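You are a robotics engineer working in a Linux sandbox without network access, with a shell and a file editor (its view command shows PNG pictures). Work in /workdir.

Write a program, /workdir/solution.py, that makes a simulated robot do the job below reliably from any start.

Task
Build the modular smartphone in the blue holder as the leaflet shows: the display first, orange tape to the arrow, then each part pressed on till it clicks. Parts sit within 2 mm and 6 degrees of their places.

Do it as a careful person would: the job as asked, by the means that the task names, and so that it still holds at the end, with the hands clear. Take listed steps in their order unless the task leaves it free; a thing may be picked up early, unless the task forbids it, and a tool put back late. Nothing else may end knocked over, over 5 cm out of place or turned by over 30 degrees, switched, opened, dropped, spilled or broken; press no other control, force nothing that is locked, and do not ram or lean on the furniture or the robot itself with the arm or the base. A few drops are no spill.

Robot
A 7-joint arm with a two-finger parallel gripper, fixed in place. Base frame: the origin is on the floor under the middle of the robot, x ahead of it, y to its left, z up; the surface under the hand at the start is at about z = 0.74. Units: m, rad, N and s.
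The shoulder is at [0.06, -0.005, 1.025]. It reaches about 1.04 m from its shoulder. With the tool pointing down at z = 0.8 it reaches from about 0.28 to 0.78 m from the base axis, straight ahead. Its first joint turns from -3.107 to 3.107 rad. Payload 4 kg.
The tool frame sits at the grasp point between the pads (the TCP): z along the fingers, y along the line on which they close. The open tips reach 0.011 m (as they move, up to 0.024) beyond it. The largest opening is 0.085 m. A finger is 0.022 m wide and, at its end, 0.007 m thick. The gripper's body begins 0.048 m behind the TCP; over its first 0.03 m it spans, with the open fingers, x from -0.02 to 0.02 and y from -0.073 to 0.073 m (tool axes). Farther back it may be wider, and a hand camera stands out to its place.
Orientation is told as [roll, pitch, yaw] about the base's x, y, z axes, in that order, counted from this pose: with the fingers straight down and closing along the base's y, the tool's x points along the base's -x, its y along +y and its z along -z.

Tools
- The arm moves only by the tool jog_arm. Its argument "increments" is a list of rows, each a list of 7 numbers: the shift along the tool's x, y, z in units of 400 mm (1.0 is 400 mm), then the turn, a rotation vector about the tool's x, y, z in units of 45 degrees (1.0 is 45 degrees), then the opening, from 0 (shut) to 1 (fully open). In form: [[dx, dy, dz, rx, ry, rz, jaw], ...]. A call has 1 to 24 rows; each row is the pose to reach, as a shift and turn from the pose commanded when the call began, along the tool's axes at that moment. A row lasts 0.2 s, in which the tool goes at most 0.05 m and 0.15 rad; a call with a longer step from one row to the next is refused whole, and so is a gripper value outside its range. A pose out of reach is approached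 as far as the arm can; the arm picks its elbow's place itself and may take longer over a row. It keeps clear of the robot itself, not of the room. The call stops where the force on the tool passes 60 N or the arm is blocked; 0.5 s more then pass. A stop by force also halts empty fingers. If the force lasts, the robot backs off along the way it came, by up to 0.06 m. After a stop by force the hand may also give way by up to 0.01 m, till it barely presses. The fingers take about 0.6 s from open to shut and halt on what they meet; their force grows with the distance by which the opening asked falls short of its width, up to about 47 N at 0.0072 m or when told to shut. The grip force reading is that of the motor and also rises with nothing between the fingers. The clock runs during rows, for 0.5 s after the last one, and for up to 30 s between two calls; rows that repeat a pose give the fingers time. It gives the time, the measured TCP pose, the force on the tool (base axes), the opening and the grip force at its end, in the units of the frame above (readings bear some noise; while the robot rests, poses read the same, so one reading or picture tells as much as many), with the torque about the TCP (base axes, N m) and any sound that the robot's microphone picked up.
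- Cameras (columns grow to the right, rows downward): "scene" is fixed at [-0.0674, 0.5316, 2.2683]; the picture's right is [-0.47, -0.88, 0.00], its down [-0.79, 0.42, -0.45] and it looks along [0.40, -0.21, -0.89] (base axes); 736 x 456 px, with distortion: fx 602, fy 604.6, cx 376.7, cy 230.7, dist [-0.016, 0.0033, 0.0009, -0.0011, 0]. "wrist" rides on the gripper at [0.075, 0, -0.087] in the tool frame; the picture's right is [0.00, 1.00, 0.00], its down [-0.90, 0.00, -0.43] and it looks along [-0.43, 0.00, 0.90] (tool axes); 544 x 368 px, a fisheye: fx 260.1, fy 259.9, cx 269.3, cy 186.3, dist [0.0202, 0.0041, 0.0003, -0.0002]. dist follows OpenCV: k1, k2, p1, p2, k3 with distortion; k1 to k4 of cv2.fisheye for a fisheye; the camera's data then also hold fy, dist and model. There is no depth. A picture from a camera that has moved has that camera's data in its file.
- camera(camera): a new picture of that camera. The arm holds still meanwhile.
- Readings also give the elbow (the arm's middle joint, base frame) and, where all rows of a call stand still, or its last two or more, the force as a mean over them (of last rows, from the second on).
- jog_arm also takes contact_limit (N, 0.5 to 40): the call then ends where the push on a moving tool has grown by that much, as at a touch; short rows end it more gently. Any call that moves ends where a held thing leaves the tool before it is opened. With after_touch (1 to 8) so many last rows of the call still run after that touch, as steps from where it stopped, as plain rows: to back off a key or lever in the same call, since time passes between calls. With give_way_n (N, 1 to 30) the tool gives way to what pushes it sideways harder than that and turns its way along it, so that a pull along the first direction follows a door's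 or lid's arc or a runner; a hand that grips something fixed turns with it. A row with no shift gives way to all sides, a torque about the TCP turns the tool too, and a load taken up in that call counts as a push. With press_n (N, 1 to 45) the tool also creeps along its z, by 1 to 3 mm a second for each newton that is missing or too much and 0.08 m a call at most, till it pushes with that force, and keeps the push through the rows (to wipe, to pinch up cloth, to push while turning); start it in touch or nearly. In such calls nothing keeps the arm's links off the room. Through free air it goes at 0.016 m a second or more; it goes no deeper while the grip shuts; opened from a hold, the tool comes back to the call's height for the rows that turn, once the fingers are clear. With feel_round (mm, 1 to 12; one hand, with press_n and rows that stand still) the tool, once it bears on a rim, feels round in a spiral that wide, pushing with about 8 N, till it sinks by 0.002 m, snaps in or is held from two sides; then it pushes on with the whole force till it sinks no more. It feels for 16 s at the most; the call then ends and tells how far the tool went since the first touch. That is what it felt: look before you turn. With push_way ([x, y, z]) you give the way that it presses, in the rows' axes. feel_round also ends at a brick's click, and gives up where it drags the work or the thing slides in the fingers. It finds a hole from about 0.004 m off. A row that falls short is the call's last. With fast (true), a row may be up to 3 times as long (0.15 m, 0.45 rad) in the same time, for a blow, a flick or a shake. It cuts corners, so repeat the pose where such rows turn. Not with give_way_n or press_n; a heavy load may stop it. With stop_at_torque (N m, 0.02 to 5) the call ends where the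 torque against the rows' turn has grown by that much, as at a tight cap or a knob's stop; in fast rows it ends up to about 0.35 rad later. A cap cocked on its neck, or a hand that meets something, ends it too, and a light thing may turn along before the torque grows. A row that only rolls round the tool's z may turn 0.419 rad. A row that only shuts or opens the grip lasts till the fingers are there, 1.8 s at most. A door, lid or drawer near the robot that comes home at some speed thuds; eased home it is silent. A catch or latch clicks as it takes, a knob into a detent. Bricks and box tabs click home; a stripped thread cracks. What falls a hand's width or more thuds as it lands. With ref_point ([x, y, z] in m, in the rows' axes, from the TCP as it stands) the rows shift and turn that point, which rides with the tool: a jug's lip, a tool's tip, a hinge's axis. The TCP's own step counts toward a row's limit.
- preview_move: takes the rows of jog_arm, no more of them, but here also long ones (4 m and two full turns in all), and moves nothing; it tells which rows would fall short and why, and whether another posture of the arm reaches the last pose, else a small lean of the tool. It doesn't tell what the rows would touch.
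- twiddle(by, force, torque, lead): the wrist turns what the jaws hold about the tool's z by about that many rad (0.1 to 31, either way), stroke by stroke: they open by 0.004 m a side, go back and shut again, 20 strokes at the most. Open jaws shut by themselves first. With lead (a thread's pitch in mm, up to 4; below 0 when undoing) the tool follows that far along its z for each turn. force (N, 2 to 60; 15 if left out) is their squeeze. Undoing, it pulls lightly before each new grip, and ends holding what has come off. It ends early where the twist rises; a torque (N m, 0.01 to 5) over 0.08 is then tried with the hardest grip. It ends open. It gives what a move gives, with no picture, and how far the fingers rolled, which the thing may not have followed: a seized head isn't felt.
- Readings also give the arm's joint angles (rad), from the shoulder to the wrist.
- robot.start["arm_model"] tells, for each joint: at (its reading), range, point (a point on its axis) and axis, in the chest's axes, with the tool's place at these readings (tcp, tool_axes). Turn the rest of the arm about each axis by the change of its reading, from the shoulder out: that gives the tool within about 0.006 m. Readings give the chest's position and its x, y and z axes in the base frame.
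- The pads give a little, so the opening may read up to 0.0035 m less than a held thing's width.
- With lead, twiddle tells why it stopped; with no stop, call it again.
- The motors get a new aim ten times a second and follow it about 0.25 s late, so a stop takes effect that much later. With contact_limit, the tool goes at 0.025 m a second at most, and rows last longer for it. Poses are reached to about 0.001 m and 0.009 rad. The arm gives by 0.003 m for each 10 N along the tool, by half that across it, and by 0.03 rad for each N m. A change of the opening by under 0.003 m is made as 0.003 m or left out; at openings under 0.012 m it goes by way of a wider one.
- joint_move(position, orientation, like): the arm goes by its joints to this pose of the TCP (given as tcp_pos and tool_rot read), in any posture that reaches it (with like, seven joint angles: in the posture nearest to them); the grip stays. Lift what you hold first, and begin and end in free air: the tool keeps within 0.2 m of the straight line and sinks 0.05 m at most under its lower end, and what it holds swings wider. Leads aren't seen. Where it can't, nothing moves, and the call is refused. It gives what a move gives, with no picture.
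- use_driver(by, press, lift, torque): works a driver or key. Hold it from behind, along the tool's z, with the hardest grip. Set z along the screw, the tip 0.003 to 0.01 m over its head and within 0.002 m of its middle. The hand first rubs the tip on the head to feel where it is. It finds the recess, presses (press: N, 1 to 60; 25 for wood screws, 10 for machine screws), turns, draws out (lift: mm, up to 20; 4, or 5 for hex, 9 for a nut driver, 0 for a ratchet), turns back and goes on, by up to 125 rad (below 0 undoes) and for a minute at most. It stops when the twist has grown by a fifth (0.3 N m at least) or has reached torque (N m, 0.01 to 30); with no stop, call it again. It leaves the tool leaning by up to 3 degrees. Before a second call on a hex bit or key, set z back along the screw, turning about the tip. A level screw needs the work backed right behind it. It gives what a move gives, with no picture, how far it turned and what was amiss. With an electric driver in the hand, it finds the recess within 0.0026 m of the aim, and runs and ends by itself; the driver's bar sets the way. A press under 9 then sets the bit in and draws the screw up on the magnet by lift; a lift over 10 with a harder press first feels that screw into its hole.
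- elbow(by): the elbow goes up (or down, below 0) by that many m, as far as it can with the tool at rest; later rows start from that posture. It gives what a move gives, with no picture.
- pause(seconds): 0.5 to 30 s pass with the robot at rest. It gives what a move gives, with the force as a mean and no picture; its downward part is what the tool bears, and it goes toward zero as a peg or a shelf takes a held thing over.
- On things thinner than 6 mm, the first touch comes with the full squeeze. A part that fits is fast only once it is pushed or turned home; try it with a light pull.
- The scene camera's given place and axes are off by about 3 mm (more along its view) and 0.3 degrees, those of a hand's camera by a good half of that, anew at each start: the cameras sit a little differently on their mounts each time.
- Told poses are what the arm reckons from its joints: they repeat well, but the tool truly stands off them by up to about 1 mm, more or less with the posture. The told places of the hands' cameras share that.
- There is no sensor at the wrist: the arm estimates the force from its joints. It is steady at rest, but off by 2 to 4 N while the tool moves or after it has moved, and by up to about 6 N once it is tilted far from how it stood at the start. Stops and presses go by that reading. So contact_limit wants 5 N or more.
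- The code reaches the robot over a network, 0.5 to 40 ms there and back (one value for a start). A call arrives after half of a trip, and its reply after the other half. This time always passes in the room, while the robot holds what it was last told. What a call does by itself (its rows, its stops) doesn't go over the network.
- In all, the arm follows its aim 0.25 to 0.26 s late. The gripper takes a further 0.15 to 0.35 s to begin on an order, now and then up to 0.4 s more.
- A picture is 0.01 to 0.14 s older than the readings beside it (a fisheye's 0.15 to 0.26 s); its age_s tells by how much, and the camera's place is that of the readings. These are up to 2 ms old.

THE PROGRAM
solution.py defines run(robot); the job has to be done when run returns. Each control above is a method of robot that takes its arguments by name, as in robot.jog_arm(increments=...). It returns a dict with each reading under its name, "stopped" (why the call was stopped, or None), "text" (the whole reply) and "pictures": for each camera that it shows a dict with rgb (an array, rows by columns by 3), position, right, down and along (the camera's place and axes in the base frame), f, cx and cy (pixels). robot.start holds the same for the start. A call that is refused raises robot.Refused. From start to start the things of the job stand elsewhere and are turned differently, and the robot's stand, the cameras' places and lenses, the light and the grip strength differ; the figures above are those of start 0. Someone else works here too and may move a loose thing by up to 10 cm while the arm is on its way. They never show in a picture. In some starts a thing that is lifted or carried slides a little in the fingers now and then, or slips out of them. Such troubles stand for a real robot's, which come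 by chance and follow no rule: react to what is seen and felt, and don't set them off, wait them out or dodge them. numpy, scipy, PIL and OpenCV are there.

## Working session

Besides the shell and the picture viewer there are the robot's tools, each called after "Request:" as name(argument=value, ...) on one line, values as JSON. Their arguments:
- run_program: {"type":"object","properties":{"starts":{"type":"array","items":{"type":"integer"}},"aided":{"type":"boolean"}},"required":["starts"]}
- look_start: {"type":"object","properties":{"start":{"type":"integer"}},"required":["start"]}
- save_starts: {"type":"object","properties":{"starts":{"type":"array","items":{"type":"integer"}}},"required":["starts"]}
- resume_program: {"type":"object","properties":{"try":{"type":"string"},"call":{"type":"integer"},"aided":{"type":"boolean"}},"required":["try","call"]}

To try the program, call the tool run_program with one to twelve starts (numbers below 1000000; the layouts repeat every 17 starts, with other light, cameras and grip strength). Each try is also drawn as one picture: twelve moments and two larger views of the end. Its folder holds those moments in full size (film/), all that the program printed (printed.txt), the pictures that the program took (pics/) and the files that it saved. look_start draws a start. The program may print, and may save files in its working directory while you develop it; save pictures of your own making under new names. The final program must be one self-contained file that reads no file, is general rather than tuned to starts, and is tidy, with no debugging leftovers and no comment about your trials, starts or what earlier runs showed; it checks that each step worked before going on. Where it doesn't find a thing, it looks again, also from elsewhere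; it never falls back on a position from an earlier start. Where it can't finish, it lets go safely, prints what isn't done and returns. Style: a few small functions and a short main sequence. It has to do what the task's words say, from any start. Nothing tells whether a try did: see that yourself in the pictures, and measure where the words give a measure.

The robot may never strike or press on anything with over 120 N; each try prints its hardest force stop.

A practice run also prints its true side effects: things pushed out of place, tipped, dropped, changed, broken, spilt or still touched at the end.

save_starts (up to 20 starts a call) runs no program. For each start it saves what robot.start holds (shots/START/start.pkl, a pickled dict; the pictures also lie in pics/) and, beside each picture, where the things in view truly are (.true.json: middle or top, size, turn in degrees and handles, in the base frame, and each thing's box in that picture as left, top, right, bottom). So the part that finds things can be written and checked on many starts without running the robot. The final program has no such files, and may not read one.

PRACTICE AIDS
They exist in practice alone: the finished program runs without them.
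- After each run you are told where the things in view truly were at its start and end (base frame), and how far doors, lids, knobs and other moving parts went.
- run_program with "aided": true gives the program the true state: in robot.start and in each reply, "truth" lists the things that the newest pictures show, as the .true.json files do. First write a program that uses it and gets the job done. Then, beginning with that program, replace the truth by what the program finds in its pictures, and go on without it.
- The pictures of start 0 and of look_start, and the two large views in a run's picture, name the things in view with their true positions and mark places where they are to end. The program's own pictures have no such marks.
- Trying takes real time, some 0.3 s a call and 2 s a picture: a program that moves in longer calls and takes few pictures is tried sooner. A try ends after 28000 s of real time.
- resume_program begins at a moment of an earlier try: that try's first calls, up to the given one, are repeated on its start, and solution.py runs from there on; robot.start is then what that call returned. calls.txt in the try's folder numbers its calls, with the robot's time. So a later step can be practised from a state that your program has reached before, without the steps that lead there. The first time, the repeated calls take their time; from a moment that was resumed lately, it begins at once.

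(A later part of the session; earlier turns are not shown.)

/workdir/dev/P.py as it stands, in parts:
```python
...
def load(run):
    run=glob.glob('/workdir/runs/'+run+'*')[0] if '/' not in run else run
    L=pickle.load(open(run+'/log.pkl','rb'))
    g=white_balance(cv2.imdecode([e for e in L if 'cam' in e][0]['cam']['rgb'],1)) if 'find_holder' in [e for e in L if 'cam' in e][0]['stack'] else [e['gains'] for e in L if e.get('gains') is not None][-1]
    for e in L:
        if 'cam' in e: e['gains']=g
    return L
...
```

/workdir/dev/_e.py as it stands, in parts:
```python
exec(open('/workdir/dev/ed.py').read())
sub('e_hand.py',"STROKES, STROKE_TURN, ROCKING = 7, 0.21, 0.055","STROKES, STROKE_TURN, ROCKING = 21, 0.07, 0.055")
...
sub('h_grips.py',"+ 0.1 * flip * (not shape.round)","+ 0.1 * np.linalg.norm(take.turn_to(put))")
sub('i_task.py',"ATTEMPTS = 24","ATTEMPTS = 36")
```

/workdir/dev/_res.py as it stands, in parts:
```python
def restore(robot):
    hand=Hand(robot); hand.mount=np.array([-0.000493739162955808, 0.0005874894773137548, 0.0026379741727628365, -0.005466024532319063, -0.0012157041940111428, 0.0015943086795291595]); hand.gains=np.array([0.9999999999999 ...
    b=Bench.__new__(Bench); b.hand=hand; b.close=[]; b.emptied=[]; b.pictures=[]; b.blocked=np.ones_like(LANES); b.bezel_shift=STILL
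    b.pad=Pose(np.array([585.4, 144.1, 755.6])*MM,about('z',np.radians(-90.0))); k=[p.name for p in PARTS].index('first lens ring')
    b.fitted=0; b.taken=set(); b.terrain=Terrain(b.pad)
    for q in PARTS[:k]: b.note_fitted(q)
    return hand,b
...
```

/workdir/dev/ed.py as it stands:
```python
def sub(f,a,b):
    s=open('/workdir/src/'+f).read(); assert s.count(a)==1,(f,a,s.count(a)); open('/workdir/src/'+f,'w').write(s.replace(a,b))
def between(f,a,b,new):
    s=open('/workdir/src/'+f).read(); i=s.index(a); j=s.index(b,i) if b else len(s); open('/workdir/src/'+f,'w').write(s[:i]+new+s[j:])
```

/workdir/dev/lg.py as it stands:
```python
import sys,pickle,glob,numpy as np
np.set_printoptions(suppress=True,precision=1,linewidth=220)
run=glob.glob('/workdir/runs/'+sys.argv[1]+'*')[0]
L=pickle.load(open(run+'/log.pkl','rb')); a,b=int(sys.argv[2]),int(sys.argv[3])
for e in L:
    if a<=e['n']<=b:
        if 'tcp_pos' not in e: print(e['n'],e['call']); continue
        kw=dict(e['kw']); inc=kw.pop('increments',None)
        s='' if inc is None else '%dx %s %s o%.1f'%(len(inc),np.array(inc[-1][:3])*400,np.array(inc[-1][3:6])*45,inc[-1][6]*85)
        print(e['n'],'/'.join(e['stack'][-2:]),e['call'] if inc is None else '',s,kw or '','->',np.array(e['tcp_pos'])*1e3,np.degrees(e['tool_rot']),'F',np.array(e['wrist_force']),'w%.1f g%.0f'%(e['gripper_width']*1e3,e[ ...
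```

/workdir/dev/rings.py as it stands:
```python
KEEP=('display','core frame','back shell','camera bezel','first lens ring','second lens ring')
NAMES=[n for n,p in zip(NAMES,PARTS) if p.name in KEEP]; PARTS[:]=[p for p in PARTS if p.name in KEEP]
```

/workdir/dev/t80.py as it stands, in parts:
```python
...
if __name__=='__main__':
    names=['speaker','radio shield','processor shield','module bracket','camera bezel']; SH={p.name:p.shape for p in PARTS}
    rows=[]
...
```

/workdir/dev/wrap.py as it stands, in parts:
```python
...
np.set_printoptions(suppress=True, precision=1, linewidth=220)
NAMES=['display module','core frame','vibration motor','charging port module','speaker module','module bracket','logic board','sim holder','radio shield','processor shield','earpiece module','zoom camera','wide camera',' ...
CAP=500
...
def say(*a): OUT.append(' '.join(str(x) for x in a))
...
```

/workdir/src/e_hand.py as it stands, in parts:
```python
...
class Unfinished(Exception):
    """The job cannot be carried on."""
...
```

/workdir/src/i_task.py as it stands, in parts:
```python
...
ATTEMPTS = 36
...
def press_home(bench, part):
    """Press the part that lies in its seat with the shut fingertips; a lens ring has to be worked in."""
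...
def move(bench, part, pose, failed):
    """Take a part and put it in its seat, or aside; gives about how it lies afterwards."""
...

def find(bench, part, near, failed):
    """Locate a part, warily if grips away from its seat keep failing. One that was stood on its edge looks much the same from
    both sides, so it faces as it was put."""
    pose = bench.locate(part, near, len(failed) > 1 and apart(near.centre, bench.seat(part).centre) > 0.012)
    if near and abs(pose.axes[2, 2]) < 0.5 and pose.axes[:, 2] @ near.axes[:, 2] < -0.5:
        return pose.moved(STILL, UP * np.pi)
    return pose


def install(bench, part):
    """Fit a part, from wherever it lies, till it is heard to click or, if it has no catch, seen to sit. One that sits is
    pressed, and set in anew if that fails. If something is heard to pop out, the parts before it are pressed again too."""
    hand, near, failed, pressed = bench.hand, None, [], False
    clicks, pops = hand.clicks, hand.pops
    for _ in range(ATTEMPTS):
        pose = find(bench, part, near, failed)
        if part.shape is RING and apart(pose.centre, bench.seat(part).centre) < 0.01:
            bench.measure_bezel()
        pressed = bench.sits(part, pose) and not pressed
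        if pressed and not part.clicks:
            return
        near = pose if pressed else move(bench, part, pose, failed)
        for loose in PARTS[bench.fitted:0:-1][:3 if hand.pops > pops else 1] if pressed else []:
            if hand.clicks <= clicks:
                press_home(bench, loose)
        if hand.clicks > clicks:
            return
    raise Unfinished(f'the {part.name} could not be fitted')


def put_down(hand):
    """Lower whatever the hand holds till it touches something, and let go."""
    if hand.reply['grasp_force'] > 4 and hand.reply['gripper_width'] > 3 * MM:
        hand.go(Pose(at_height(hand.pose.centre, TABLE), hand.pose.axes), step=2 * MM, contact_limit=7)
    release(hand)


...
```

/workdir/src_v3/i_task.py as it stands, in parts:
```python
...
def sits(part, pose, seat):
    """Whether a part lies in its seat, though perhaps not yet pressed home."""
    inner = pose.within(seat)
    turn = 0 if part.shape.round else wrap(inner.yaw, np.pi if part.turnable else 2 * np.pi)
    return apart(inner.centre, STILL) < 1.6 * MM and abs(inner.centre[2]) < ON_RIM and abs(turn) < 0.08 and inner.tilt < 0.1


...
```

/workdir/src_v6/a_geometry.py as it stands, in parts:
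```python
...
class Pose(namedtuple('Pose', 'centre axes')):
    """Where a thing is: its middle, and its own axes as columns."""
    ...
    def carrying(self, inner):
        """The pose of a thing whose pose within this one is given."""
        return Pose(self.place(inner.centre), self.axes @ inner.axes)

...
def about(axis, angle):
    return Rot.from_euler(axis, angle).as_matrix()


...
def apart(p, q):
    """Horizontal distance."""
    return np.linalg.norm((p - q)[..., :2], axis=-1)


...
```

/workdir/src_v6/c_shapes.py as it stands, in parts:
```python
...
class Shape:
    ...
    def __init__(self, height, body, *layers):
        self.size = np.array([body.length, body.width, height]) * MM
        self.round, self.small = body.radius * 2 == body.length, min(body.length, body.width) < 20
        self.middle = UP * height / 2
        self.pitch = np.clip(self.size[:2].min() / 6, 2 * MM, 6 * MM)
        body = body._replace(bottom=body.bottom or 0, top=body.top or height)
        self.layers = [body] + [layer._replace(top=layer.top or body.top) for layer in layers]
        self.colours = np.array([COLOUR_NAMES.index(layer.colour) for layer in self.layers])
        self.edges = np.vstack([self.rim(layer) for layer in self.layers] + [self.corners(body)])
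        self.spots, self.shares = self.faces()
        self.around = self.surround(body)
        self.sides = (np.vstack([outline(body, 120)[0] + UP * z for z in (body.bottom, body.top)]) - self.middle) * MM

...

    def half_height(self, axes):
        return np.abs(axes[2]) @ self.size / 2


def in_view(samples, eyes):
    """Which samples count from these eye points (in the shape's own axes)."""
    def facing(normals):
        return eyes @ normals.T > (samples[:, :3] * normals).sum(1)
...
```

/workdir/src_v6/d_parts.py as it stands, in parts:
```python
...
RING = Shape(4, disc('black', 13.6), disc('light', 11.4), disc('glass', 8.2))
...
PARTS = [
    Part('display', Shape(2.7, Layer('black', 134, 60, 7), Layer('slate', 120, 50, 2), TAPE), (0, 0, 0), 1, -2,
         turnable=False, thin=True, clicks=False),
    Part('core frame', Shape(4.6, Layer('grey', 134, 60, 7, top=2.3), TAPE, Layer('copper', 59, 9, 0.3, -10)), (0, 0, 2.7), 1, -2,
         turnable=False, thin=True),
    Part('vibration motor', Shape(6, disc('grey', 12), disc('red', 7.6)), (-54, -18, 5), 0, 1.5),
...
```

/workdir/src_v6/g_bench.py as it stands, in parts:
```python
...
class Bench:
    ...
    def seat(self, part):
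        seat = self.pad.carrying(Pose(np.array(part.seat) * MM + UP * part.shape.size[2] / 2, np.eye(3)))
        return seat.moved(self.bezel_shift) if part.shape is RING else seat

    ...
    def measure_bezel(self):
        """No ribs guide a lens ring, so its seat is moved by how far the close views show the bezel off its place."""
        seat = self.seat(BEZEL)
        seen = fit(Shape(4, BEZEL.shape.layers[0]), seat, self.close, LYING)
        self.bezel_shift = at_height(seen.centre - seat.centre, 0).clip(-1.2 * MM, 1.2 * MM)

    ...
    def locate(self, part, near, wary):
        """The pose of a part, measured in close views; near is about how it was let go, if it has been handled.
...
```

```bash
cd /workdir && cp -r src src_v7 && python3 - <<'E'
exec(open('/workdir/dev/ed.py').read())
sub('c_shapes.py',"""        self.round, self.small = body.radius * 2 == body.length, min(body.length, body.width) < 20
""","""        self.round, self.small, self.plain = body.radius * 2 == body.length, min(body.length, body.width) < 20, not layers
""")
sub('c_shapes.py',"""    def half_height(self, axes):
        return np.abs(axes[2]) @ self.size / 2
""","""    def half_height(self, axes):
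        return np.abs(axes[2]) @ self.size / 2

    def reversed(self, pose):
        \"\"\"The pose in which its body takes up the same space, but faces the other way.\"\"\"
        return pose.carrying(Pose(2 * self.sides.mean(0), about('x', np.pi)))
""")
between('i_task.py','def find(bench','def put_down','''def find(bench, part, near, failed):
    """Locate a part, warily if grips away from its seat keep failing. One that is plain, or stands on its edge, looks much the
    same from both sides, so it faces as it was put."""
    pose = bench.locate(part, near, len(failed) > 1 and apart(near.centre, bench.seat(part).centre) > 0.012)
    if near and (part.shape.plain or abs(pose.axes[2, 2]) < 0.5) and pose.axes[:, 2] @ near.axes[:, 2] < -0.5:
        return part.shape.reversed(pose)
    return pose


def install(bench, part):
    """Fit a part, from wherever it lies, till it is heard to click or, if it has no catch, seen to sit. One that sits is
    pressed, and set in anew if that fails; a plain one that still doesn't click lies upside down. If something is heard to
    pop out, the parts before it are pressed again too."""
    hand, near, failed, sittings = bench.hand, None, [], 0
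    clicks, pops = hand.clicks, hand.pops
    for _ in range(ATTEMPTS):
        pose = find(bench, part, near, failed)
        if part.shape is RING and apart(pose.centre, bench.seat(part).centre) < 0.01:
            bench.measure_bezel()
        sittings = sittings + 1 if bench.sits(part, pose) else 0
        if sittings and not part.clicks:
            return
        if sittings == 4 and part.shape.plain:
            pose = part.shape.reversed(pose)
        near = pose if sittings % 2 else move(bench, part, pose, failed)
        for loose in PARTS[bench.fitted:0:-1][:3 if hand.pops > pops else 1] if sittings % 2 else []:
            if hand.clicks <= clicks:
                press_home(bench, loose)
        if hand.clicks > clicks:
            return
    raise Unfinished(f'the {part.name} could not be fitted')


''')
E
cat > dev/flip.py <<'E'
# harness: lay the plain parts upside down first
SKIP=('earpiece','zoom camera','wide camera','battery','charging coil','first lens ring','second lens ring')
FLIP={'speaker','module bracket','radio shield','processor shield','camera bezel'}
NAMES=[n for n,p in zip(NAMES,PARTS) if p.name not in SKIP]; PARTS[:]=[p for p in PARTS if p.name not in SKIP]
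_find=find
def true_tilt(part):
    name=NAMES[[q.name for q in PARTS].index(part.name)]
    return [t['tilt'] for t in ST['truth'] if t['name']==name]
def find(bench,part,near,failed):
    pose=_find(bench,part,near,failed)
    if part.name in FLIP:
        FLIP.discard(part.name); say('   FLIPPING')
        for i in range(4):
            t=true_tilt(part)
            if t and t[0]>170: break
            if t and t[0]<30: pose=part.shape.reversed(pose) if pose.tilt<1.57 else pose
            near=move(bench,part,pose,[]); pose=_find(bench,part,near,[])
        say('   FLIPPED',true_tilt(part)); ST['n0']=ST['n']
        if pose.tilt>2.5: pose=_find(bench,part,part.shape.reversed(pose),[])
    say('   believed tilt %.0f true'%np.degrees(pose.tilt),true_tilt(part))
    return pose
CAP=1100
E
./mk.sh dev/flip.py
```

```text
1517 solution.py
```

Request:
run_program(starts=[133,126,131,128], aided=true)

```text
start 133: the program ran to its end; ended at 2282 s after 1858 calls; force stops 3, the hardest at 60 N; side effects: none; picture: runs/061_start133/film.png
truly, at the start (base frame, m): display module middle [0.515, 0.447, 0.753], turned -90.0 degrees; core frame middle [0.61, 0.447, 0.754], turned -90.0 degrees; speaker module middle [0.539, 0.092, 0.755], turned -108.0 degrees; charging port module middle [0.523, 0.042, 0.755], turned -108.0 degrees; vibration motor middle [0.507, -0.007, 0.755], turned -108.0 degrees; module bracket middle [0.657, -0.111, 0.754], turned -108.0 degrees; logic board middle [0.515, 0.333, 0.753], turned -90.0 degrees; processor shield middle [0.491, -0.057, 0.754], turned -108.0 degrees; radio shield middle [0.592, 0.074, 0.754], turned -108.0 degrees; sim holder middle [0.575, 0.025, 0.754], turned -108.0 degrees;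 wide camera middle [0.559, -0.024, 0.754], turned -108.0 degrees; zoom camera middle [0.543, -0.074, 0.754], turned -108.0 degrees; slim battery middle [0.61, 0.333, 0.755], turned -90.0 degrees; charging coil middle [0.705, 0.333, 0.754], turned -90.0 degrees; teal back shell middle [0.705, 0.447, 0.755], turned -90.0 degrees; camera bezel middle [0.681, -0.037, 0.754], turned -108.0 degrees
truly, at the end (base frame, m): 
EXC Traceback (most recent call last):
  File "solution.py", line 1449, in g
    try: r=f(*a,**k)
           ~^^^^^^^^
  File "solution.py", line 1389, in install
    raise Unfinished(f'the {part.name} could not be fitted')
<run_path>.Unfinished: the module bracket could not be fitted

Stopped: the module bracket could not be fitted. Not fitted: module bracket, logic board, SIM holder, radio shield, processor shield, back shell, camera bezel
calls 1858 snaps 4 pops 0 last module bracket real 1432 cpu 207

start 126: the program ran to its end; ended at 2195 s after 1458 calls; force stops 1, the hardest at 60 N; side effects: mp display broken; picture: runs/061_start126/film.png
truly, at the start (base frame, m): display module middle [0.478, 0.381, 0.753], turned -88.0 degrees; core frame middle [0.573, 0.385, 0.754], turned -88.0 degrees; speaker module middle [0.487, -0.005, 0.755], turned -90.0 degrees; charging port module middle [0.487, -0.057, 0.755], turned -90.0 degrees; vibration motor middle [0.487, -0.109, 0.755], turned -90.0 degrees; module bracket middle [0.662, -0.161, 0.754], turned -90.0 degrees; logic board middle [0.483, 0.267, 0.753], turned -88.0 degrees; processor shield middle [0.487, -0.161, 0.754], turned -90.0 degrees; radio shield middle [0.542, -0.005, 0.754], turned -90.0 degrees; sim holder middle [0.542, -0.057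, 0.754], turned -90.0 degrees; wide camera middle [0.542, -0.109, 0.754], turned -90.0 degrees; zoom camera middle [0.542, -0.161, 0.754], turned -90.0 degrees; earpiece module middle [0.597, -0.005, 0.754], turned -90.0 degrees; slim battery middle [0.578, 0.271, 0.755], turned -88.0 degrees; charging coil middle [0.673, 0.275, 0.754], turned -88.0 degrees; teal back shell middle [0.668, 0.389, 0.755], turned -88.0 degrees
truly, at the end (base frame, m): display module middle [5.55, -0.001, -59.999], turned -90.0 degrees; core frame middle [0.647, 0.119, 0.755], turned -97.0 degrees; speaker module middle [0.605, 0.2, 0.759], turned -13.0 degrees; charging port module middle [0.653, 0.173, 0.755], turned -97.0 degrees; vibration motor middle [0.637, 0.175, 0.759], turned -97.0 degrees; module bracket middle [0.662, -0.161, 0.754], turned -90.0 degrees; logic board middle [0.483, 0.267, 0.753], turned -88.0 degrees; processor shield middle [0.487, -0.161, 0.754], turned -90.0 degrees; radio shield middle [0.542, -0.005, 0.754], turned -90.0 degrees; sim holder middle [0.542, -0.057, 0.754], turned -90.0 degrees; wide camera middle [0.542, -0.109, 0.754], turned -90.0 degrees; zoom camera middle [0.542, -0.161, 0.754], turned -90.0 degrees; earpiece module middle [0.597, -0.005, 0.754], turned -90.0 degrees; slim battery middle [0.577, 0.276, 0.755], turned -85.0 degrees; charging coil middle [0.673, 0.275, 0.754], turned -88.0 degrees; teal back shell middle [0.668, 0.389, 0.755], turned -88.0 degrees
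EXC era(camera='wrist'))
              ~~~~~~~~~~~~~~~~~^^^^^^^^^^^^^^^^
  File "solution.py", line 1423, in call
    if ST['n']>5000 or ST['n']-ST.get('n0',0)>(2000 if 'ring' in str(ST['part']) else CAP): ST['n0']=ST['n']; raise RuntimeError('cap')
                                                                                                              ^^^^^^^^^^^^^^^^^^^^^^^^^
RuntimeError: cap

Stopped: cap. Not fitted: speaker, module bracket, logic board, SIM holder, radio shield, processor shield, back shell, camera bezel
calls 1458 snaps 3 pops 0 last speaker real 1913 cpu 693

start 131: the program ran to its end; ended at 1665 s after 1522 calls; force stops 1, the hardest at 60 N; side effects: none; picture: runs/061_start131/film.png
truly, at the start (base frame, m): display module middle [0.556, 0.438, 0.753], turned -87.0 degrees; core frame middle [0.651, 0.443, 0.754], turned -87.0 degrees; speaker module middle [0.552, 0.079, 0.755], turned -101.0 degrees; charging port module middle [0.542, 0.028, 0.755], turned -101.0 degrees; vibration motor middle [0.532, -0.023, 0.755], turned -101.0 degrees; module bracket middle [0.694, -0.108, 0.754], turned -101.0 degrees; logic board middle [0.561, 0.324, 0.753], turned -87.0 degrees; processor shield middle [0.522, -0.074, 0.754], turned -101.0 degrees; radio shield middle [0.606, 0.068, 0.754], turned -101.0 degrees; sim holder middle [0.596, 0.017, 0.754], turned -101.0 degrees; wide camera middle [0.586, -0.034, 0.754], turned -101.0 degrees; zoom camera middle [0.576, -0.085, 0.754], turned -101.0 degrees; earpiece module middle [0.66, 0.058, 0.754], turned -101.0 degrees; slim battery middle [0.656, 0.329, 0.755], turned -87.0 degrees; charging coil middle [0.751, 0.333, 0.754], turned -87.0 degrees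; teal back shell middle [0.746, 0.447, 0.755], turned -87.0 degrees
truly, at the end (base frame, m): display module middle [0.685, 0.195, 0.757], turned -90.0 degrees; core frame middle [0.685, 0.195, 0.761], turned -90.0 degrees; speaker module middle [0.701, 0.248, 0.764], turned -90.0 degrees; charging port module middle [0.683, 0.249, 0.764], turned -90.0 degrees; vibration motor middle [0.667, 0.249, 0.764], turned -100.0 degrees; module bracket middle [0.694, -0.108, 0.754], turned -101.0 degrees; logic board middle [0.561, 0.324, 0.753], turned -87.0 degrees; processor shield middle [0.522, -0.074, 0.754], turned -101.0 degrees; radio shield middle [0.606, 0.068, 0.754], turned -101.0 degrees; sim holder middle [0.596, 0.017, 0.754], turned -101.0 degrees; wide camera middle [0.586, -0.034, 0.754], turned -101.0 degrees; zoom camera middle [0.576, -0.085, 0.754], turned -101.0 degrees; earpiece module middle [0.66, 0.058, 0.754], turned -101.0 degrees; slim battery middle [0.656, 0.329, 0.755], turned -87.0 degrees; charging coil middle [0.751, 0.333, 0.754], turned -87.0 degrees; teal back shell middle [0.746, 0.447, 0.755], turned -87.0 degrees
EXC obot.pause(seconds=0.5))
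              ~~~~~~~~~~~~~~~~^^^^^^^^^^^^^
  File "solution.py", line 1423, in call
    if ST['n']>5000 or ST['n']-ST.get('n0',0)>(2000 if 'ring' in str(ST['part']) else CAP): ST['n0']=ST['n']; raise RuntimeError('cap')
                                                                                                              ^^^^^^^^^^^^^^^^^^^^^^^^^
RuntimeError: cap

Stopped: cap. Not fitted: speaker, module bracket, logic board, SIM holder, radio shield, processor shield, back shell, camera bezel
calls 1522 snaps 3 pops 0 last speaker real 1147 cpu 79

start 128: the program ran to its end; ended at 4228 s after 2206 calls; force stops 1, the hardest at 70 N; side effects: none; picture: runs/061_start128/film.png
truly, at the start (base frame, m): display module middle [0.535, 0.336, 0.753], turned -91.0 degrees; core frame middle [0.629, 0.335, 0.754], turned -91.0 degrees; speaker module middle [0.54, -0.041, 0.755], turned -83.0 degrees; charging port module middle [0.546, -0.093, 0.755], turned -83.0 degrees; vibration motor middle [0.552, -0.144, 0.755], turned -83.0 degrees; module bracket middle [0.732, -0.175, 0.754], turned -83.0 degrees; logic board middle [0.533, 0.222, 0.753], turned -91.0 degrees; processor shield middle [0.559, -0.196, 0.754], turned -83.0 degrees; radio shield middle [0.594, -0.034, 0.754], turned -83.0 degrees; sim holder middle [0.601, -0.086, 0.754], turned -83.0 degrees; wide camera middle [0.607, -0.138, 0.754], turned -83.0 degrees; zoom camera middle [0.613, -0.189, 0.754], turned -83.0 degrees; earpiece module middle [0.649, -0.028, 0.754], turned -83.0 degrees; slim battery middle [0.628, 0.221, 0.755], turned -91.0 degrees; charging coil middle [0.723, 0.219, 0.754], turned -91.0 degrees; teal back shell middle [0.724,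 0.333, 0.755], turned -91.0 degrees
truly, at the end (base frame, m): display module middle [0.685, 0.095, 0.757], turned -90.0 degrees; core frame middle [0.685, 0.095, 0.761], turned -90.0 degrees; speaker module middle [0.701, 0.149, 0.764], turned 90.0 degrees; charging port module middle [0.683, 0.149, 0.764], turned -90.0 degrees; vibration motor middle [0.667, 0.149, 0.764], turned -82.0 degrees; module bracket middle [0.577, 0.094, 0.749], turned -34.0 degrees; logic board middle [0.533, 0.222, 0.753], turned -91.0 degrees; processor shield middle [0.559, -0.196, 0.754], turned -83.0 degrees; radio shield middle [0.594, -0.034, 0.754], turned -83.0 degrees; sim holder middle [0.601, -0.086, 0.754], turned -83.0 degrees; wide camera middle [0.607, -0.138, 0.754], turned -83.0 degrees; zoom camera middle [0.613, -0.189, 0.754], turned -83.0 degrees; earpiece module middle [0.649, -0.028, 0.754], turned -83.0 degrees; slim battery middle [0.628, 0.221, 0.755], turned -91.0 degrees; charging coil middle [0.723, 0.219, 0.754], turned -91.0 degrees; teal back shell middle [0.725, 0.333, 0.755], turned -91.0 degrees
EXC era(camera='wrist'))
              ~~~~~~~~~~~~~~~~~^^^^^^^^^^^^^^^^
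  File "solution.py", line 1423, in call
    if ST['n']>5000 or ST['n']-ST.get('n0',0)>(2000 if 'ring' in str(ST['part']) else CAP): ST['n0']=ST['n']; raise RuntimeError('cap')
                                                                                                              ^^^^^^^^^^^^^^^^^^^^^^^^^
RuntimeError: cap

Stopped: cap. Not fitted: module bracket, logic board, SIM holder, radio shield, processor shield, back shell, camera bezel
calls 2206 snaps 4 pops 0 last module bracket real 4621 cpu 2203
```

```bash
cd /workdir; for s in 126 131; do echo "#### $s"; awk '/== speaker/,0' runs/061_start$s/trace.txt | grep -v "press F5 \|press F4 \|press F6 \|rival_mark" | cut -c1-200 | head -75; done
```

```text
#### 126
== speaker #271 t=340
   inspect #271 at [487.  -8. 752.] -> 0.89 [486.2  -5.6 755.4] y-89.7 t0 err [-0.8 -0.6  0.4] y0.3 (tilt 0)
   FLIPPING
   plan [486, -25, 775]@[57, 270] -> [426, 181, 768]@[-33, 340] w16 ASIDE roll 0 bite 5.7
   take True e [-0.1  0.3  0. ] w 16.0 F 43
   carry True w 16.0 F 44
    unwind #304
   inspect #304 at [445. 175. 748.] -> 0.71 [445.3 174.9 748.2] y69.6 t90 err [-0.7 -0.1  0.2] y-57.4 (tilt 90)
   plan [452, 173, 765]@[0, 160] -> [471, 65, 763]@[57, 251] w16 ASIDE roll 0 bite 15.8
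   take True e [ 0.3 -0.2 -0. ] w 16.0 F 44
   carry True w 16.0 F 45
   inspect #344 at [475.  75. 748.] -> 0.85 [471.3  73.2 743.1] y-20.2 t0 err [-0.7  0.2  0.1] y89.8 (tilt 180)
   FLIPPED [180]
   believed tilt 0 true [180]
   plan [473, 72, 766]@[0, 160] -> [603, 199, 787]@[0, 180] w16 
   take True e [ 0.4 -0.4 -0.1] w 16.0 F 35
   carry True w 16.0 F 36
    press F47 -> -1.1 | [-0.2 0.4 -1. ]38 [-0.2 0.3 -1. ]41 [-0.1 0.4 -1.1]43 [0.2 0.6 -0.6]1
   inspect #405 at [601. 199. 764.] -> 0.71 [601.1 198.1 764.4] y-0.5 t0 err [-0.9  0.1  0.4] y89.5 (tilt 180)
   believed tilt 0 true [180]
   plan [603, 198, 787]@[0, 179] -> [603, 199, 787]@[0, 180] w16 
   take True e [-0.3 -0.   0.2] w 16.0 F 43
   carry True w 16.0 F 42
    press F47 -> -1.0 | [0.2 0.2 -0.5]24 [0.3 0.2 -0.7]29 [0.3 -0. -1. ]33 [0.1 -0.1 -0.6]1
   inspect #443 at [601. 199. 764.] -> 0.78 [600.3 198.5 764.2] y-89.6 t0 err [-0.7 -0.5  0.2] y0.4 (tilt 180)
   believed tilt 0 true [180]
     #464 install/press_home/press t=570 stopped in row 2: the arm was blocked; the commanded pose is now the measured one crash [614.  206.  823.4] [2.4, 2.8, 11.8]
   inspect #464 at [600. 198. 764.] -> 0.24 [608.2 191.7 762.3] y0.1 t0 err [-71.8 -10.3  19.3] y84.1 (tilt 180)
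   inspect #474 at [680. 202. 746.] -> 0.83 [680.1 201.8 743.2] y97.2 t0 err [ 0.1 -0.2  0.2] y1.2 (tilt 180)
   believed tilt 0 true [180]
   plan [680, 202, 768]@[15, 187] -> [600, 199, 789]@[15, 180] w16 
   take True e [-0.1 -0.1 -0.7] w 16.0 F 43
   carry True w 16.0 F 43
    press F47 -> -1.9 | [-0.2 0.4 -1.9]0
   inspect #525 at [601. 199. 764.] -> 0.48 [600.1 199.6 759.2] y179.8 t0 err [-0.9 -0.4  0.2] y89.8 (tilt 180)
   inspect #534 at [600. 200. 759.] -> 0.49 [600.1 199.7 759.5] y-0.2 t0 err [-0.9 -0.3  0.5] y89.8 (tilt 180)
   believed tilt 0 true [180]
   plan [602, 200, 782]@[0, 180] -> [603, 199, 787]@[0, 180] w16 
   take False e [1.2 0.4 3.7] w 7.2 F 2
   inspect #554 at [600. 200. 760.] -> 0.49 [600.3 202.3 759.3] y-0.6 t0 err [-0.7 -0.7  0.3] y89.4 (tilt 180)
   inspect #563 at [600. 202. 759.] -> 0.50 [600.3 202.4 759.3] y-0.7 t0 err [-0.7 -0.6  0.3] y89.3 (tilt 180)
   believed tilt 0 true [180]
   plan [602, 202, 782]@[0, 179] -> [603, 199, 787]@[0, 180] w16 
     #581 install/take t=771 stopped in row 2: the held thing left the tool; the commanded pose is now the measured one  [604.9 200.  786.3] [0.1, -0.6, 3.7]
   take False e [ 2.  -2.9  4.1] w 8.0 F 0
   inspect #583 at [600. 202. 759.] -> 0.44 [602.  203.4 759.6] y-89.3 t0 err [ 0.  -0.6  0.6] y1.7 (tilt 180)
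   inspect #592 at [602. 203. 760.] -> 0.44 [602.  203.4 759.7] y-0.3 t0 err [ 0.  -0.6  0.7] y-89.3 (tilt 180)
   believed tilt 0 true [180]
   plan [604, 203, 783]@[0, 180] -> [603, 199, 787]@[0, 180] w16 
     #616 install/take t=827 stopped in row 2: the force on the tool passed its limit at 60 N (the readings are from after the stop); the commanded pose is now the measured one  [604.8 203.6 786.3] [-
   take False e [ 0.2 -0.3  3.6] w 7.2 F 0
   inspect #618 at [602. 203. 760.] -> 0.63 [600.8 234.4 750.1] y85.4 t12 err [-0.2  0.4  0.1] y-0.6 (tilt 166)
   inspect #627 at [601. 234. 750.] -> 0.63 [600.8 234.1 750.3] y85.7 t14 err [-0.2  0.1  0.3] y-0.3 (tilt 166)
   believed tilt 14 true [166]
   plan [600, 243, 773]@[29, 85] -> [443, 172, 767]@[15, 250] w16 ASIDE roll -3 bite 5.1
   take True e [-0.4  0.5  2.1] w 16.0 F 43
   carry True w 16.0 F 43
   inspect #669 at [445. 175. 743.] -> 0.84 [444.  175.1 743.6] y-18.7 t0 
   believed tilt 0 true []
   plan [446, 174, 767]@[0, 161] -> [603, 199, 787]@[0, 180] w16 
   take True e [ 0.2  0.  -0.9] w 16.0 F 36
   carry True w 16.0 F 35
    press F47 -> -1.2 | [0.5 0.1 -1.2]1
   inspect #712 at [601. 199. 764.] -> 0.42 [601.  198.4 759.4] y89.2 t0 err [ 0.  -0.6  0.4] y-0.8 (tilt 180)
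   inspect #721 at [601. 198. 759.] -> 0.42 [600.6 198.6 758.8] y178.6 t0 err [-0.4 -0.4 -0.2] y88.6 (tilt 180)
   believed tilt 0 true [180]
   plan [603, 199, 782]@[0, 179] -> [603, 199, 787]@[0, 180] w16 
     #742 install/take t=1014 stopped in row 3: the held thing left the tool; the commanded pose is now the measured one  [604.  200.5 786.4] [-1.2, -0.4, 3.4]
   take False e [0.8 1.5 4.7] w 8.0 F 0
   inspect #744 at [601. 199. 759.] -> 0.42 [601.6 202.9 759.6] y90.1 t0 err [-0.4 -0.1  0.6] y1.1 (tilt 180)
   inspect #753 at [602. 203. 760.] -> 0.47 [601.2 203.  759.2] y-1.2 t0 err [-0.8  0.   0.2] y89.8 (tilt 180)
   believed tilt 0 true [180]
   plan [603, 203, 782]@[0, 179] -> [603, 199, 787]@[0, 180] w16 
     #778 install/take t=1073 stopped in row 2: the held thing left the tool; the commanded pose is now the measured one  [603.6 207.6 780.3] [-0.7, -0.9, 1.4]
   take False e [-0.2  4.1 -1.8] w 21.7 F 59
#### 131
== speaker #268 t=347
   inspect #268 at [553.  80. 752.] -> 0.92 [552.2  78.  754.9] y-101.5 t0 err [ 0.2 -1.  -0.1] y-0.5 (tilt 0)
   FLIPPING
   plan [548, 59, 775]@[57, 259] -> [557, 202, 768]@[-33, 336] w16 ASIDE roll 0 bite 5.7
   take True e [0.3 0.2 0.3] w 16.1 F 31
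   carry True w 16.1 F 31
   inspect #311 at [576. 194. 748.] -> 0.71 [575.6 193.3 747.6] y60.3 t90 err [ 0.6 -0.7 -0.4] y15.3 (tilt 90)
   plan [582, 191, 764]@[0, 156] -> [522, 195, 763]@[57, 249] w16 ASIDE roll 0 bite 15.8
   take True e [0.2 0.8 0.9] w 16.1 F 34
   carry True w 16.1 F 34
    unwind #355
   inspect #355 at [526. 204. 748.] -> 0.84 [526.7 204.  743.2] y69.1 t0 
   plan [529, 203, 766]@[0, 159] -> [704, 248, 786]@[0, 180] w16 
   take True e [0.1 0.1 0. ] w 16.1 F 31
   carry True w 16.1 F 31
    press F47 -> -1.0 | [0.3 -0.2 -0.6]24 [0.3 -0.2 -0.9]28 [0.2 0.2 -1. ]33 [0.  0.1 -0.7]0
   inspect #410 at [702. 248. 763.] -> 0.76 [701.6 247.5 764. ] y0.1 t0 err [ 0.6 -1.5 -0. ] y-89.9 (tilt 180)
   FLIPPED [180]
   believed tilt 0 true [180]
   plan [704, 247, 787]@[0, 180] -> [704, 248, 786]@[0, 180] w16 
   take True e [ 0.1 -0.1  0.3] w 16.1 F 35
   carry True w 16.1 F 34
     #455 install/put_in/press t=566 stopped in row 2: the arm was blocked (hand on something outside); the commanded pose is now the measured one  [703.7 249.2 786.1] [-5.4, -0.1, 4.2]
    press F47 -> -0.6 | [0.2 -0.1 -0.7]33 [0.1 -0.1 -0.8]37 [0. -0.1 -0.9]39 [0.4 0.4 -0.6]4
   inspect #457 at [702. 248. 763.] -> 0.82 [702.1 248.  764.2] y-91.0 t0 err [ 0.1 -1.   0.2] y-1.0 (tilt 180)
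   believed tilt 0 true [180]
     #491 install/press_home/press t=604 stopped in row 2: the arm was blocked; the commanded pose is now the measured one  [703.1 249.8 791.2] [-1.8, 0.5, 3.8]
    press F50 -> 0.5 | [1.1 0.1 0.2]29 [1.2 0.1 0.1]35 [1. 0.1 0.1]39 [1.9 1. 0.5]3
   inspect #492 at [702. 248. 764.] -> 0.73 [701.7 248.2 763.8] y-2.0 t0 err [ 0.7 -0.8 -0.2] y89.0 (tilt 180)
   believed tilt 0 true [180]
   plan [704, 248, 787]@[0, 178] -> [704, 248, 786]@[0, 180] w16 
   take True e [ 0.5 -0.3  0.2] w 16.1 F 38
   carry True w 16.1 F 38
     #543 install/put_in/press t=657 stopped in row 2: the arm was blocked (hand on something outside); the commanded pose is now the measured one  [703.7 249.3 786.1] [-5.2, -0.4, 4.3]
    press F47 -> -0.6 | [-0.  0.1 -0.7]34 [-0.  0.1 -0.8]38 [-0. -0. -0.9]40 [-0.  0.5 -0.6]4
   inspect #545 at [702. 248. 763.] -> 0.73 [702.2 247.5 764.3] y-0.4 t0 err [ 0.2 -0.5  0.3] y89.6 (tilt 180)
   believed tilt 0 true [180]
   plan [704, 247, 787]@[0, 180] -> [704, 248, 786]@[0, 180] w16 
   take True e [-0.1 -0.   0.1] w 16.1 F 31
   carry True w 16.1 F 31
     #595 install/put_in/press t=709 stopped in row 2: the arm was blocked (hand on something outside); the commanded pose is now the measured one  [703.4 249.6 786.2] [-3.7, 1.2, 2.5]
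    press F47 -> -0.4 | [0.2 0.2 -0.6]35 [0.2 0.2 -0.7]38 [0.2 0.2 -0.7]40 [0.3 0.8 -0.4]2
   inspect #597 at [702. 248. 763.] -> 0.76 [701.8 247.4 763.7] y-1.0 t0 err [ 0.8 -0.6 -0.3] y89.0 (tilt 180)
   believed tilt 0 true [180]
   plan [704, 247, 787]@[0, 179] -> [704, 248, 786]@[0, 180] w16 
   take True e [ 0.7 -0.3  1.2] w 16.1 F 30
   carry True w 16.1 F 30
    press F47 -> -1.4 | [-0.7 -0.1 -1.3]1
   inspect #639 at [702. 248. 763.] -> 0.74 [701.3 247.6 763.9] y-180.0 t0 err [ 0.3 -1.4 -0.1] y-90.0 (tilt 180)
   believed tilt 0 true [180]
   plan [703, 248, 787]@[0, 180] -> [704, 248, 786]@[0, 180] w16 
   take True e [ 0.  -0.2  0.2] w 16.1 F 30
   carry True w 16.1 F 31
     #682 install/put_in/press t=796 stopped in row 2: the arm was blocked (hand on something outside); the commanded pose is now the measured one  [703.2 249.2 786. ] [-4.9, -0.6, 4.9]
    press F47 -> -0.6 | [-0.  0.3 -0.8]34 [0.1 0.3 -0.9]38 [-0.  0.3 -0.9]40 [-0.  0.4 -0.6]4
   inspect #684 at [702. 248. 763.] -> 0.81 [701.7 248.1 764.3] y89.9 t0 err [ 0.7 -0.9  0.3] y-0.1 (tilt 180)
   believed tilt 0 true [180]
     #714 install/press_home/press t=831 stopped in row 2: the arm was blocked; the commanded pose is now the measured one  [701.3 249.6 791.2] [-4.1, 2.0, 3.3]
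    press F50 -> 0.5 | [-1.1 -0.1 0.2]34 [-1. -0.1 0.1]38 [-1.1 -0.1 0.1]43 [0.1 0.8 0.5]3
   inspect #715 at [702. 248. 764.] -> 0.76 [701.6 247.5 763.8] y-0.7 t0 err [ 0.6 -1.5 -0.2] y-89.7 (tilt 180)
   believed tilt 0 true [180]
   plan [704, 247, 787]@[0, 179] -> [704, 248, 786]@[0, 180] w16 
   take True e [-0.4  0.5  1. ] w 16.1 F 31
   carry True w 16.1 F 31
    press F47 -> -1.0 | [-0.1 -0.2 0.2]6 [-0.1 -0. -0.8]9 [-0.2 -0.1 -1. ]15 [0.  0.1 -0.8]2
   inspect #757 at [702. 248. 763.] -> 0.78 [701.  247.5 763.8] y0.5 t0 err [ 0.  -1.5 -0.2] y-89.5 (tilt 180)
   believed tilt 0 true [180]
   plan [705, 248, 787]@[0, 181] -> [706, 248, 786]@[0, 180] w16 
   take True e [0.4 0.3 0.5] w 16.1 F 31
   carry True w 16.1 F 32
    press F47 -> -1.1 | [-0.1 -0. -0.9]26 [-0. -0. -1.]30 [0.1 0.1 -1.1]35 [0.1 0.3 -0.8]1
   inspect #800 at [702. 248. 763.] -> 0.76 [701.3 247.6 763.7] y-0.6 t0 err [ 0.3 -1.4 -0.3] y89.4 (tilt 180)
   believed tilt 0 true [180]
   plan [703, 248, 787]@[0, 179] -> [704, 248, 786]@[0, 180] w16 
   take True e [-0.6  0.6  0.6] w 16.1 F 35
```

```bash
cd /workdir && python3 dev/lg.py 061_start126 452 465 | cut -c1-250; python3 dev/lg.py 061_start131 470 492 | cut -c1-250; python3 - <<'E'
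import pickle
L=pickle.load(open('/workdir/runs/061_start126/log.pkl','rb'))
for e in L:
    if e['n'] in(463,464): print({k:v for k,v in e.items() if k not in('truth','cam','kw','stack')}); print([(t['name'],t['centre'],t['tilt']) for t in e.get('truth') or []][:6])
E
```

```text
452 camera
453 install/press_home  13x [ 0.3 -0.8  2.8] [ -0.   -0.2 -89.8] o0.0  -> [600.9 198.9 812.5] [  0.1   0.1 -90.2] F [ 1.3  0.9 -0.9] w0.0 g44  
454 install/press_home  3x [ 0.2  0.3 11.4] [ 0.1 -0.1 -0.1] o0.0  -> [601.5 200.5 800.7] [ -0.3  -0.2 -89.7] F [0.1 0.1 0.6] w0.0 g44  
455 install/press_home  1x [-1.1 -0.2  2.1] [-0.2  0.   0.2] o0.0  -> [601.2 198.7 798.7] [ -0.3  -0.2 -89.8] F [-0.4  0.2 -0.1] w0.0 g44  
456 install/press_home  1x [0.3 0.  0.5] [-0.2  0.   0.2] o0.0  -> [600.8 198.9 798.3] [  0.2   0.1 -90.3] F [-0.2  0.7 -1.3] w0.0 g44  
457 press_home/press  2x [0.1 0.2 1.5] [0. 0. 0.] o0.0  -> [601.3 199.3 797. ] [  0.1   0.  -90.3] F [-0.1  1.1  0. ] w0.0 g44  
458 press_home/press  2x [-0.1 -0.1  1.5] [0. 0. 0.] o0.0  -> [601.6 199.3 795. ] [  0.1   0.  -90.3] F [-0.2  0.8 -0.3] w0.0 g44  
459 press_home/press  2x [-0.1 -0.2  1.5] [0. 0. 0.] o0.0  -> [600.5 198.7 794.1] [  0.1   0.  -90.3] F [0.  1.  0.3] w0.0 g44  
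460 press_home/press  2x [0.2 0.3 1.5] [0. 0. 0.] o0.0  -> [601.4 199.3 791.9] [  0.1   0.  -90.3] F [-0.5 -0.6 -0.2] w0.0 g44  
461 press_home/press  2x [-0.1 -0.1  1.5] [0. 0. 0.] o0.0  -> [601.6 199.3 791.4] [  0.2   0.  -90.3] F [-0.5 -0.5  0.5] w0.0 g44  
462 press_home/press  2x [-0.1 -0.2  1.5] [0. 0. 0.] o0.0  -> [601.6 199.4 791.5] [  0.3   0.1 -90.3] F [0.4 0.1 3.2] w0.0 g49  
463 press_home/press  2x [-0.5 -0.9  1.5] [ 0.2 -0.1 -0. ] o0.0  -> [600.3 199.  791.2] [ -0.2  -0.1 -90.3] F [-0.1 -1.4  4.7] w0.0 g46  
464 press_home/press  2x [-0.2 -0.3  1.5] [ 0.1 -0.  -0. ] o0.0  -> [614.  206.  823.4] [  2.9   1.  -90.1] F [ 2.4  2.8 11.8] w0.0 g45 stopped in row 2: the arm was blocked; the command crash
465 install/inspect  13x [ 77.7 -13.8   9.7] [ 1.5 -3.1 89.8] o85.0  -> [596.4 281.4 804. ] [  0.5  -1.1 179.8] F [ 0.4 -0.9 -0.5] w85.1 g0  
470 install/press_home  1x [0.2 0.5 0.8] [ 0.  -0.   0.1] o0.0  -> [702.2 248.4 797.9] [  0.1  -0.1 -90.3] F [-2.2  2.7  1.1] w0.0 g36  
471 install/press_home  1x [ 0.3 -0.8  0.2] [-0.   0.  -0.2] o0.0  -> [700.5 248.6 797.5] [  0.1  -0.1 -90.3] F [-2.4  1.5  1.1] w0.0 g37  
472 install/press_home  1x [ 0.2  0.6 -0.2] [-0.   0.  -0.2] o0.0  -> [701.2 249.3 797.9] [  0.1  -0.1 -89.8] F [-2.2  0.7  0.5] w0.0 g36  
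473 install/press_home  1x [-0.4  0.   0.2] [0. 0. 0.] o0.0  -> [701.2 249.3 797.7] [  0.1  -0.1 -89.8] F [-2.2  0.6  0.5] w0.0 g36  
474 install/press_home  1x [-0.4  0.  -0. ] [0. 0. 0.] o0.0  -> [701.3 247.9 797.6] [  0.1  -0.1 -89.8] F [-2.4  1.1  0.9] w0.0 g36  
475 install/press_home  1x [ 0.7 -0.1 -0.1] [0. 0. 0.] o0.0  -> [701.4 249.5 798. ] [  0.1  -0.1 -89.8] F [-2.8  0.3  0.5] w0.0 g36  
476 press_home/press  2x [-0.3 -0.1  1.8] [0. 0. 0.] o0.0  -> [700.7 248.5 795.7] [  0.1  -0.1 -89.8] F [-1.8  2.8  0.5] w0.0 g36  
477 press_home/press  2x [0.2 0.3 1.8] [0. 0. 0.] o0.0  -> [701.4 249.4 793.6] [  0.1  -0.1 -89.8] F [-2.1  1.5  1.6] w0.0 g36  
478 press_home/press  2x [-0.3 -0.1  1.8] [0. 0. 0.] o0.0  -> [701.  248.6 791.8] [  0.1  -0.1 -89.8] F [-1.9  2.4  1.5] w0.0 g36  
479 press_home/press  2x [0.1 0.1 1.8] [0. 0. 0.] o0.0  -> [701.5 248.8 791.2] [  0.1   0.  -89.8] F [-1.6  2.2  3.4] w0.0 g35  
480 press_home/press  2x [-0.2 -0.4  1.8] [ 0.1 -0.  -0. ] o0.0  -> [701.5 248.9 791.2] [  0.2   0.  -89.8] F [-1.2  1.8  5.9] w0.0 g34  
481 press_home/press  2x [-0.2 -0.5  1.8] [ 0.1 -0.  -0. ] o0.0  -> [701.7 248.8 791.2] [ -0.2   0.2 -89.8] F [-0.8  2.3  7.2] w0.0 g35  
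482 press_home/press  5x [ 0.4  0.9 -4.2] [-0.2  0.1 -0. ] o0.0  -> [701.3 248.5 791.2] [ -0.5   0.  -89.8] F [-1.6  1.9  3.9] w0.0 g35  
483 press_home/press  2x [ 0.2 -0.   4.4] [0. 0. 0.] o0.0  -> [701.4 248.5 791.1] [ -0.4   0.1 -89.8] F [-3.   1.5  8.9] w0.0 g36  
484 press_home/press  2x [-0.8 -1.7  4.4] [ 0.4 -0.2  0. ] o0.0  -> [702.3 248.9 791.1] [  0.    0.  -89.9] F [-0.8  0.5 12. ] w0.0 g34  
485 press_home/press  2x [-0.5 -1.2  4.4] [ 0.2 -0.1  0. ] o0.0  -> [702.5 248.9 791. ] [  0.    0.1 -89.9] F [-1.2  3.1 16.3] w0.0 g35  
486 press_home/press  2x [-0.5 -1.2  4.4] [ 0.2 -0.1  0. ] o0.0  -> [702.4 248.9 791. ] [  0.2   0.2 -89.9] F [-2.7  2.1 21.9] w0.0 g35  
487 press_home/press  2x [-0.5 -1.2  4.4] [ 0.2 -0.1  0. ] o0.0  -> [702.4 248.9 790.9] [  0.2   0.1 -90. ] F [-0.8  2.6 25.3] w0.0 g35  
488 press_home/press  2x [-0.5 -1.2  4.4] [ 0.2 -0.1  0. ] o0.0  -> [702.3 248.9 790.9] [  0.4   0.2 -90. ] F [-1.4  1.9 29.1] w0.0 g34  
489 press_home/press  2x [-0.5 -1.2  4.4] [ 0.2 -0.1 -0. ] o0.0  -> [702.4 248.9 790.8] [  0.2   0.2 -90. ] F [-1.   2.7 35.3] w0.0 g35  
490 press_home/press  2x [-0.5 -1.2  4.4] [ 0.2 -0.1  0. ] o0.0  -> [702.2 248.9 790.8] [  0.5   0.2 -90. ] F [-1.3  2.4 39.5] w0.0 g35  
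491 press_home/press  2x [-0.5 -1.1  3.5] [ 0.2 -0.1 -0. ] o0.0  -> [703.1 249.8 791.2] [  0.4   0.3 -90. ] F [-1.8  0.5  3.8] w0.0 g34 stopped in row 2: the arm was blocked; the command 
492 install/press_home  3x [  0.1   0.1 -20.8] [0. 0. 0.] o0.0  -> [703.1 249.5 810.5] [  0.3   0.3 -90. ] F [-2.3  0.8 -0.8] w0.0 g36  
{'stopped': None, 'time_s': 569.1, 'tcp_pos': [0.6003, 0.199, 0.7912], 'tool_rot': [-0.003, -0.002, -1.576], 'wrist_force': [-0.1, -1.4, 4.7], 'ft_torque': [0.29, 0.29, 0.03], 'gripper_width': 0.0, 'grasp_force': 46.4, 'joint angles': [0.091, 0.958, -0.515, 1.316, 0.501, 0.998, 0.871], 'elbow': [0.4019, 0.0249, 1.2691], "joints allow a turn about the tool's z of": [4.887, -2.443], 'chest position': [-0.0001, -0.0002, 1.0247], 'chest axes': [[1.0, 0.0, 0.0001], [0.0, 1.0, 0.0], [-0.0001, 0.0, 1.0]], 'call': 'jog_arm', 'part': 'speaker', 'n': 463}
[('display module', [0.585, 0.145, 0.757], 0), ('core frame', [0.585, 0.145, 0.761], 0), ('speaker module', [0.601, 0.199, 0.764], 180), ('charging port module', [0.583, 0.199, 0.764], 0), ('vibration motor', [0.567, 0.199, 0.764], 0), ('module bracket', [0.662, -0.161, 0.754], 0)]
{'stopped': 'stopped in row 2: the arm was blocked; the commanded pose is now the measured one', 'time_s': 570.5, 'tcp_pos': [0.614, 0.206, 0.8234], 'tool_rot': [0.051, 0.017, -1.573], 'wrist_force': [2.4, 2.8, 11.8], 'ft_torque': [-0.35, 0.44, 0.11], 'gripper_width': 0.0, 'grasp_force': 44.6, 'joint angles': [0.091, 0.913, -0.527, 1.3, 0.496, 1.005, 0.876], 'elbow': [0.3902, 0.0239, 1.285], "joints allow a turn about the tool's z of": [4.887, -2.443], 'chest position': [-0.0008, -0.0002, 1.0248], 'chest axes': [[1.0, -0.0001, 0.0009], [0.0001, 1.0, 0.0002], [-0.0009, -0.0002, 1.0]], 'heard': 'crash', 'stops so far': 1, 'stopped in row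 2': 'the arm was blocked; the commanded pose is now the measured one', 'call': 'jog_arm', 'part': 'speaker', 'n': 464}
[('display module', [5.55, -0.001, -59.999], 5), ('core frame', [0.647, 0.12, 0.755], 15), ('speaker module', [0.68, 0.202, 0.743], 180), ('charging port module', [0.652, 0.174, 0.754], 15), ('vibration motor', [0.637, 0.176, 0.758], 15), ('module bracket', [0.662, -0.161, 0.754], 0)]
```

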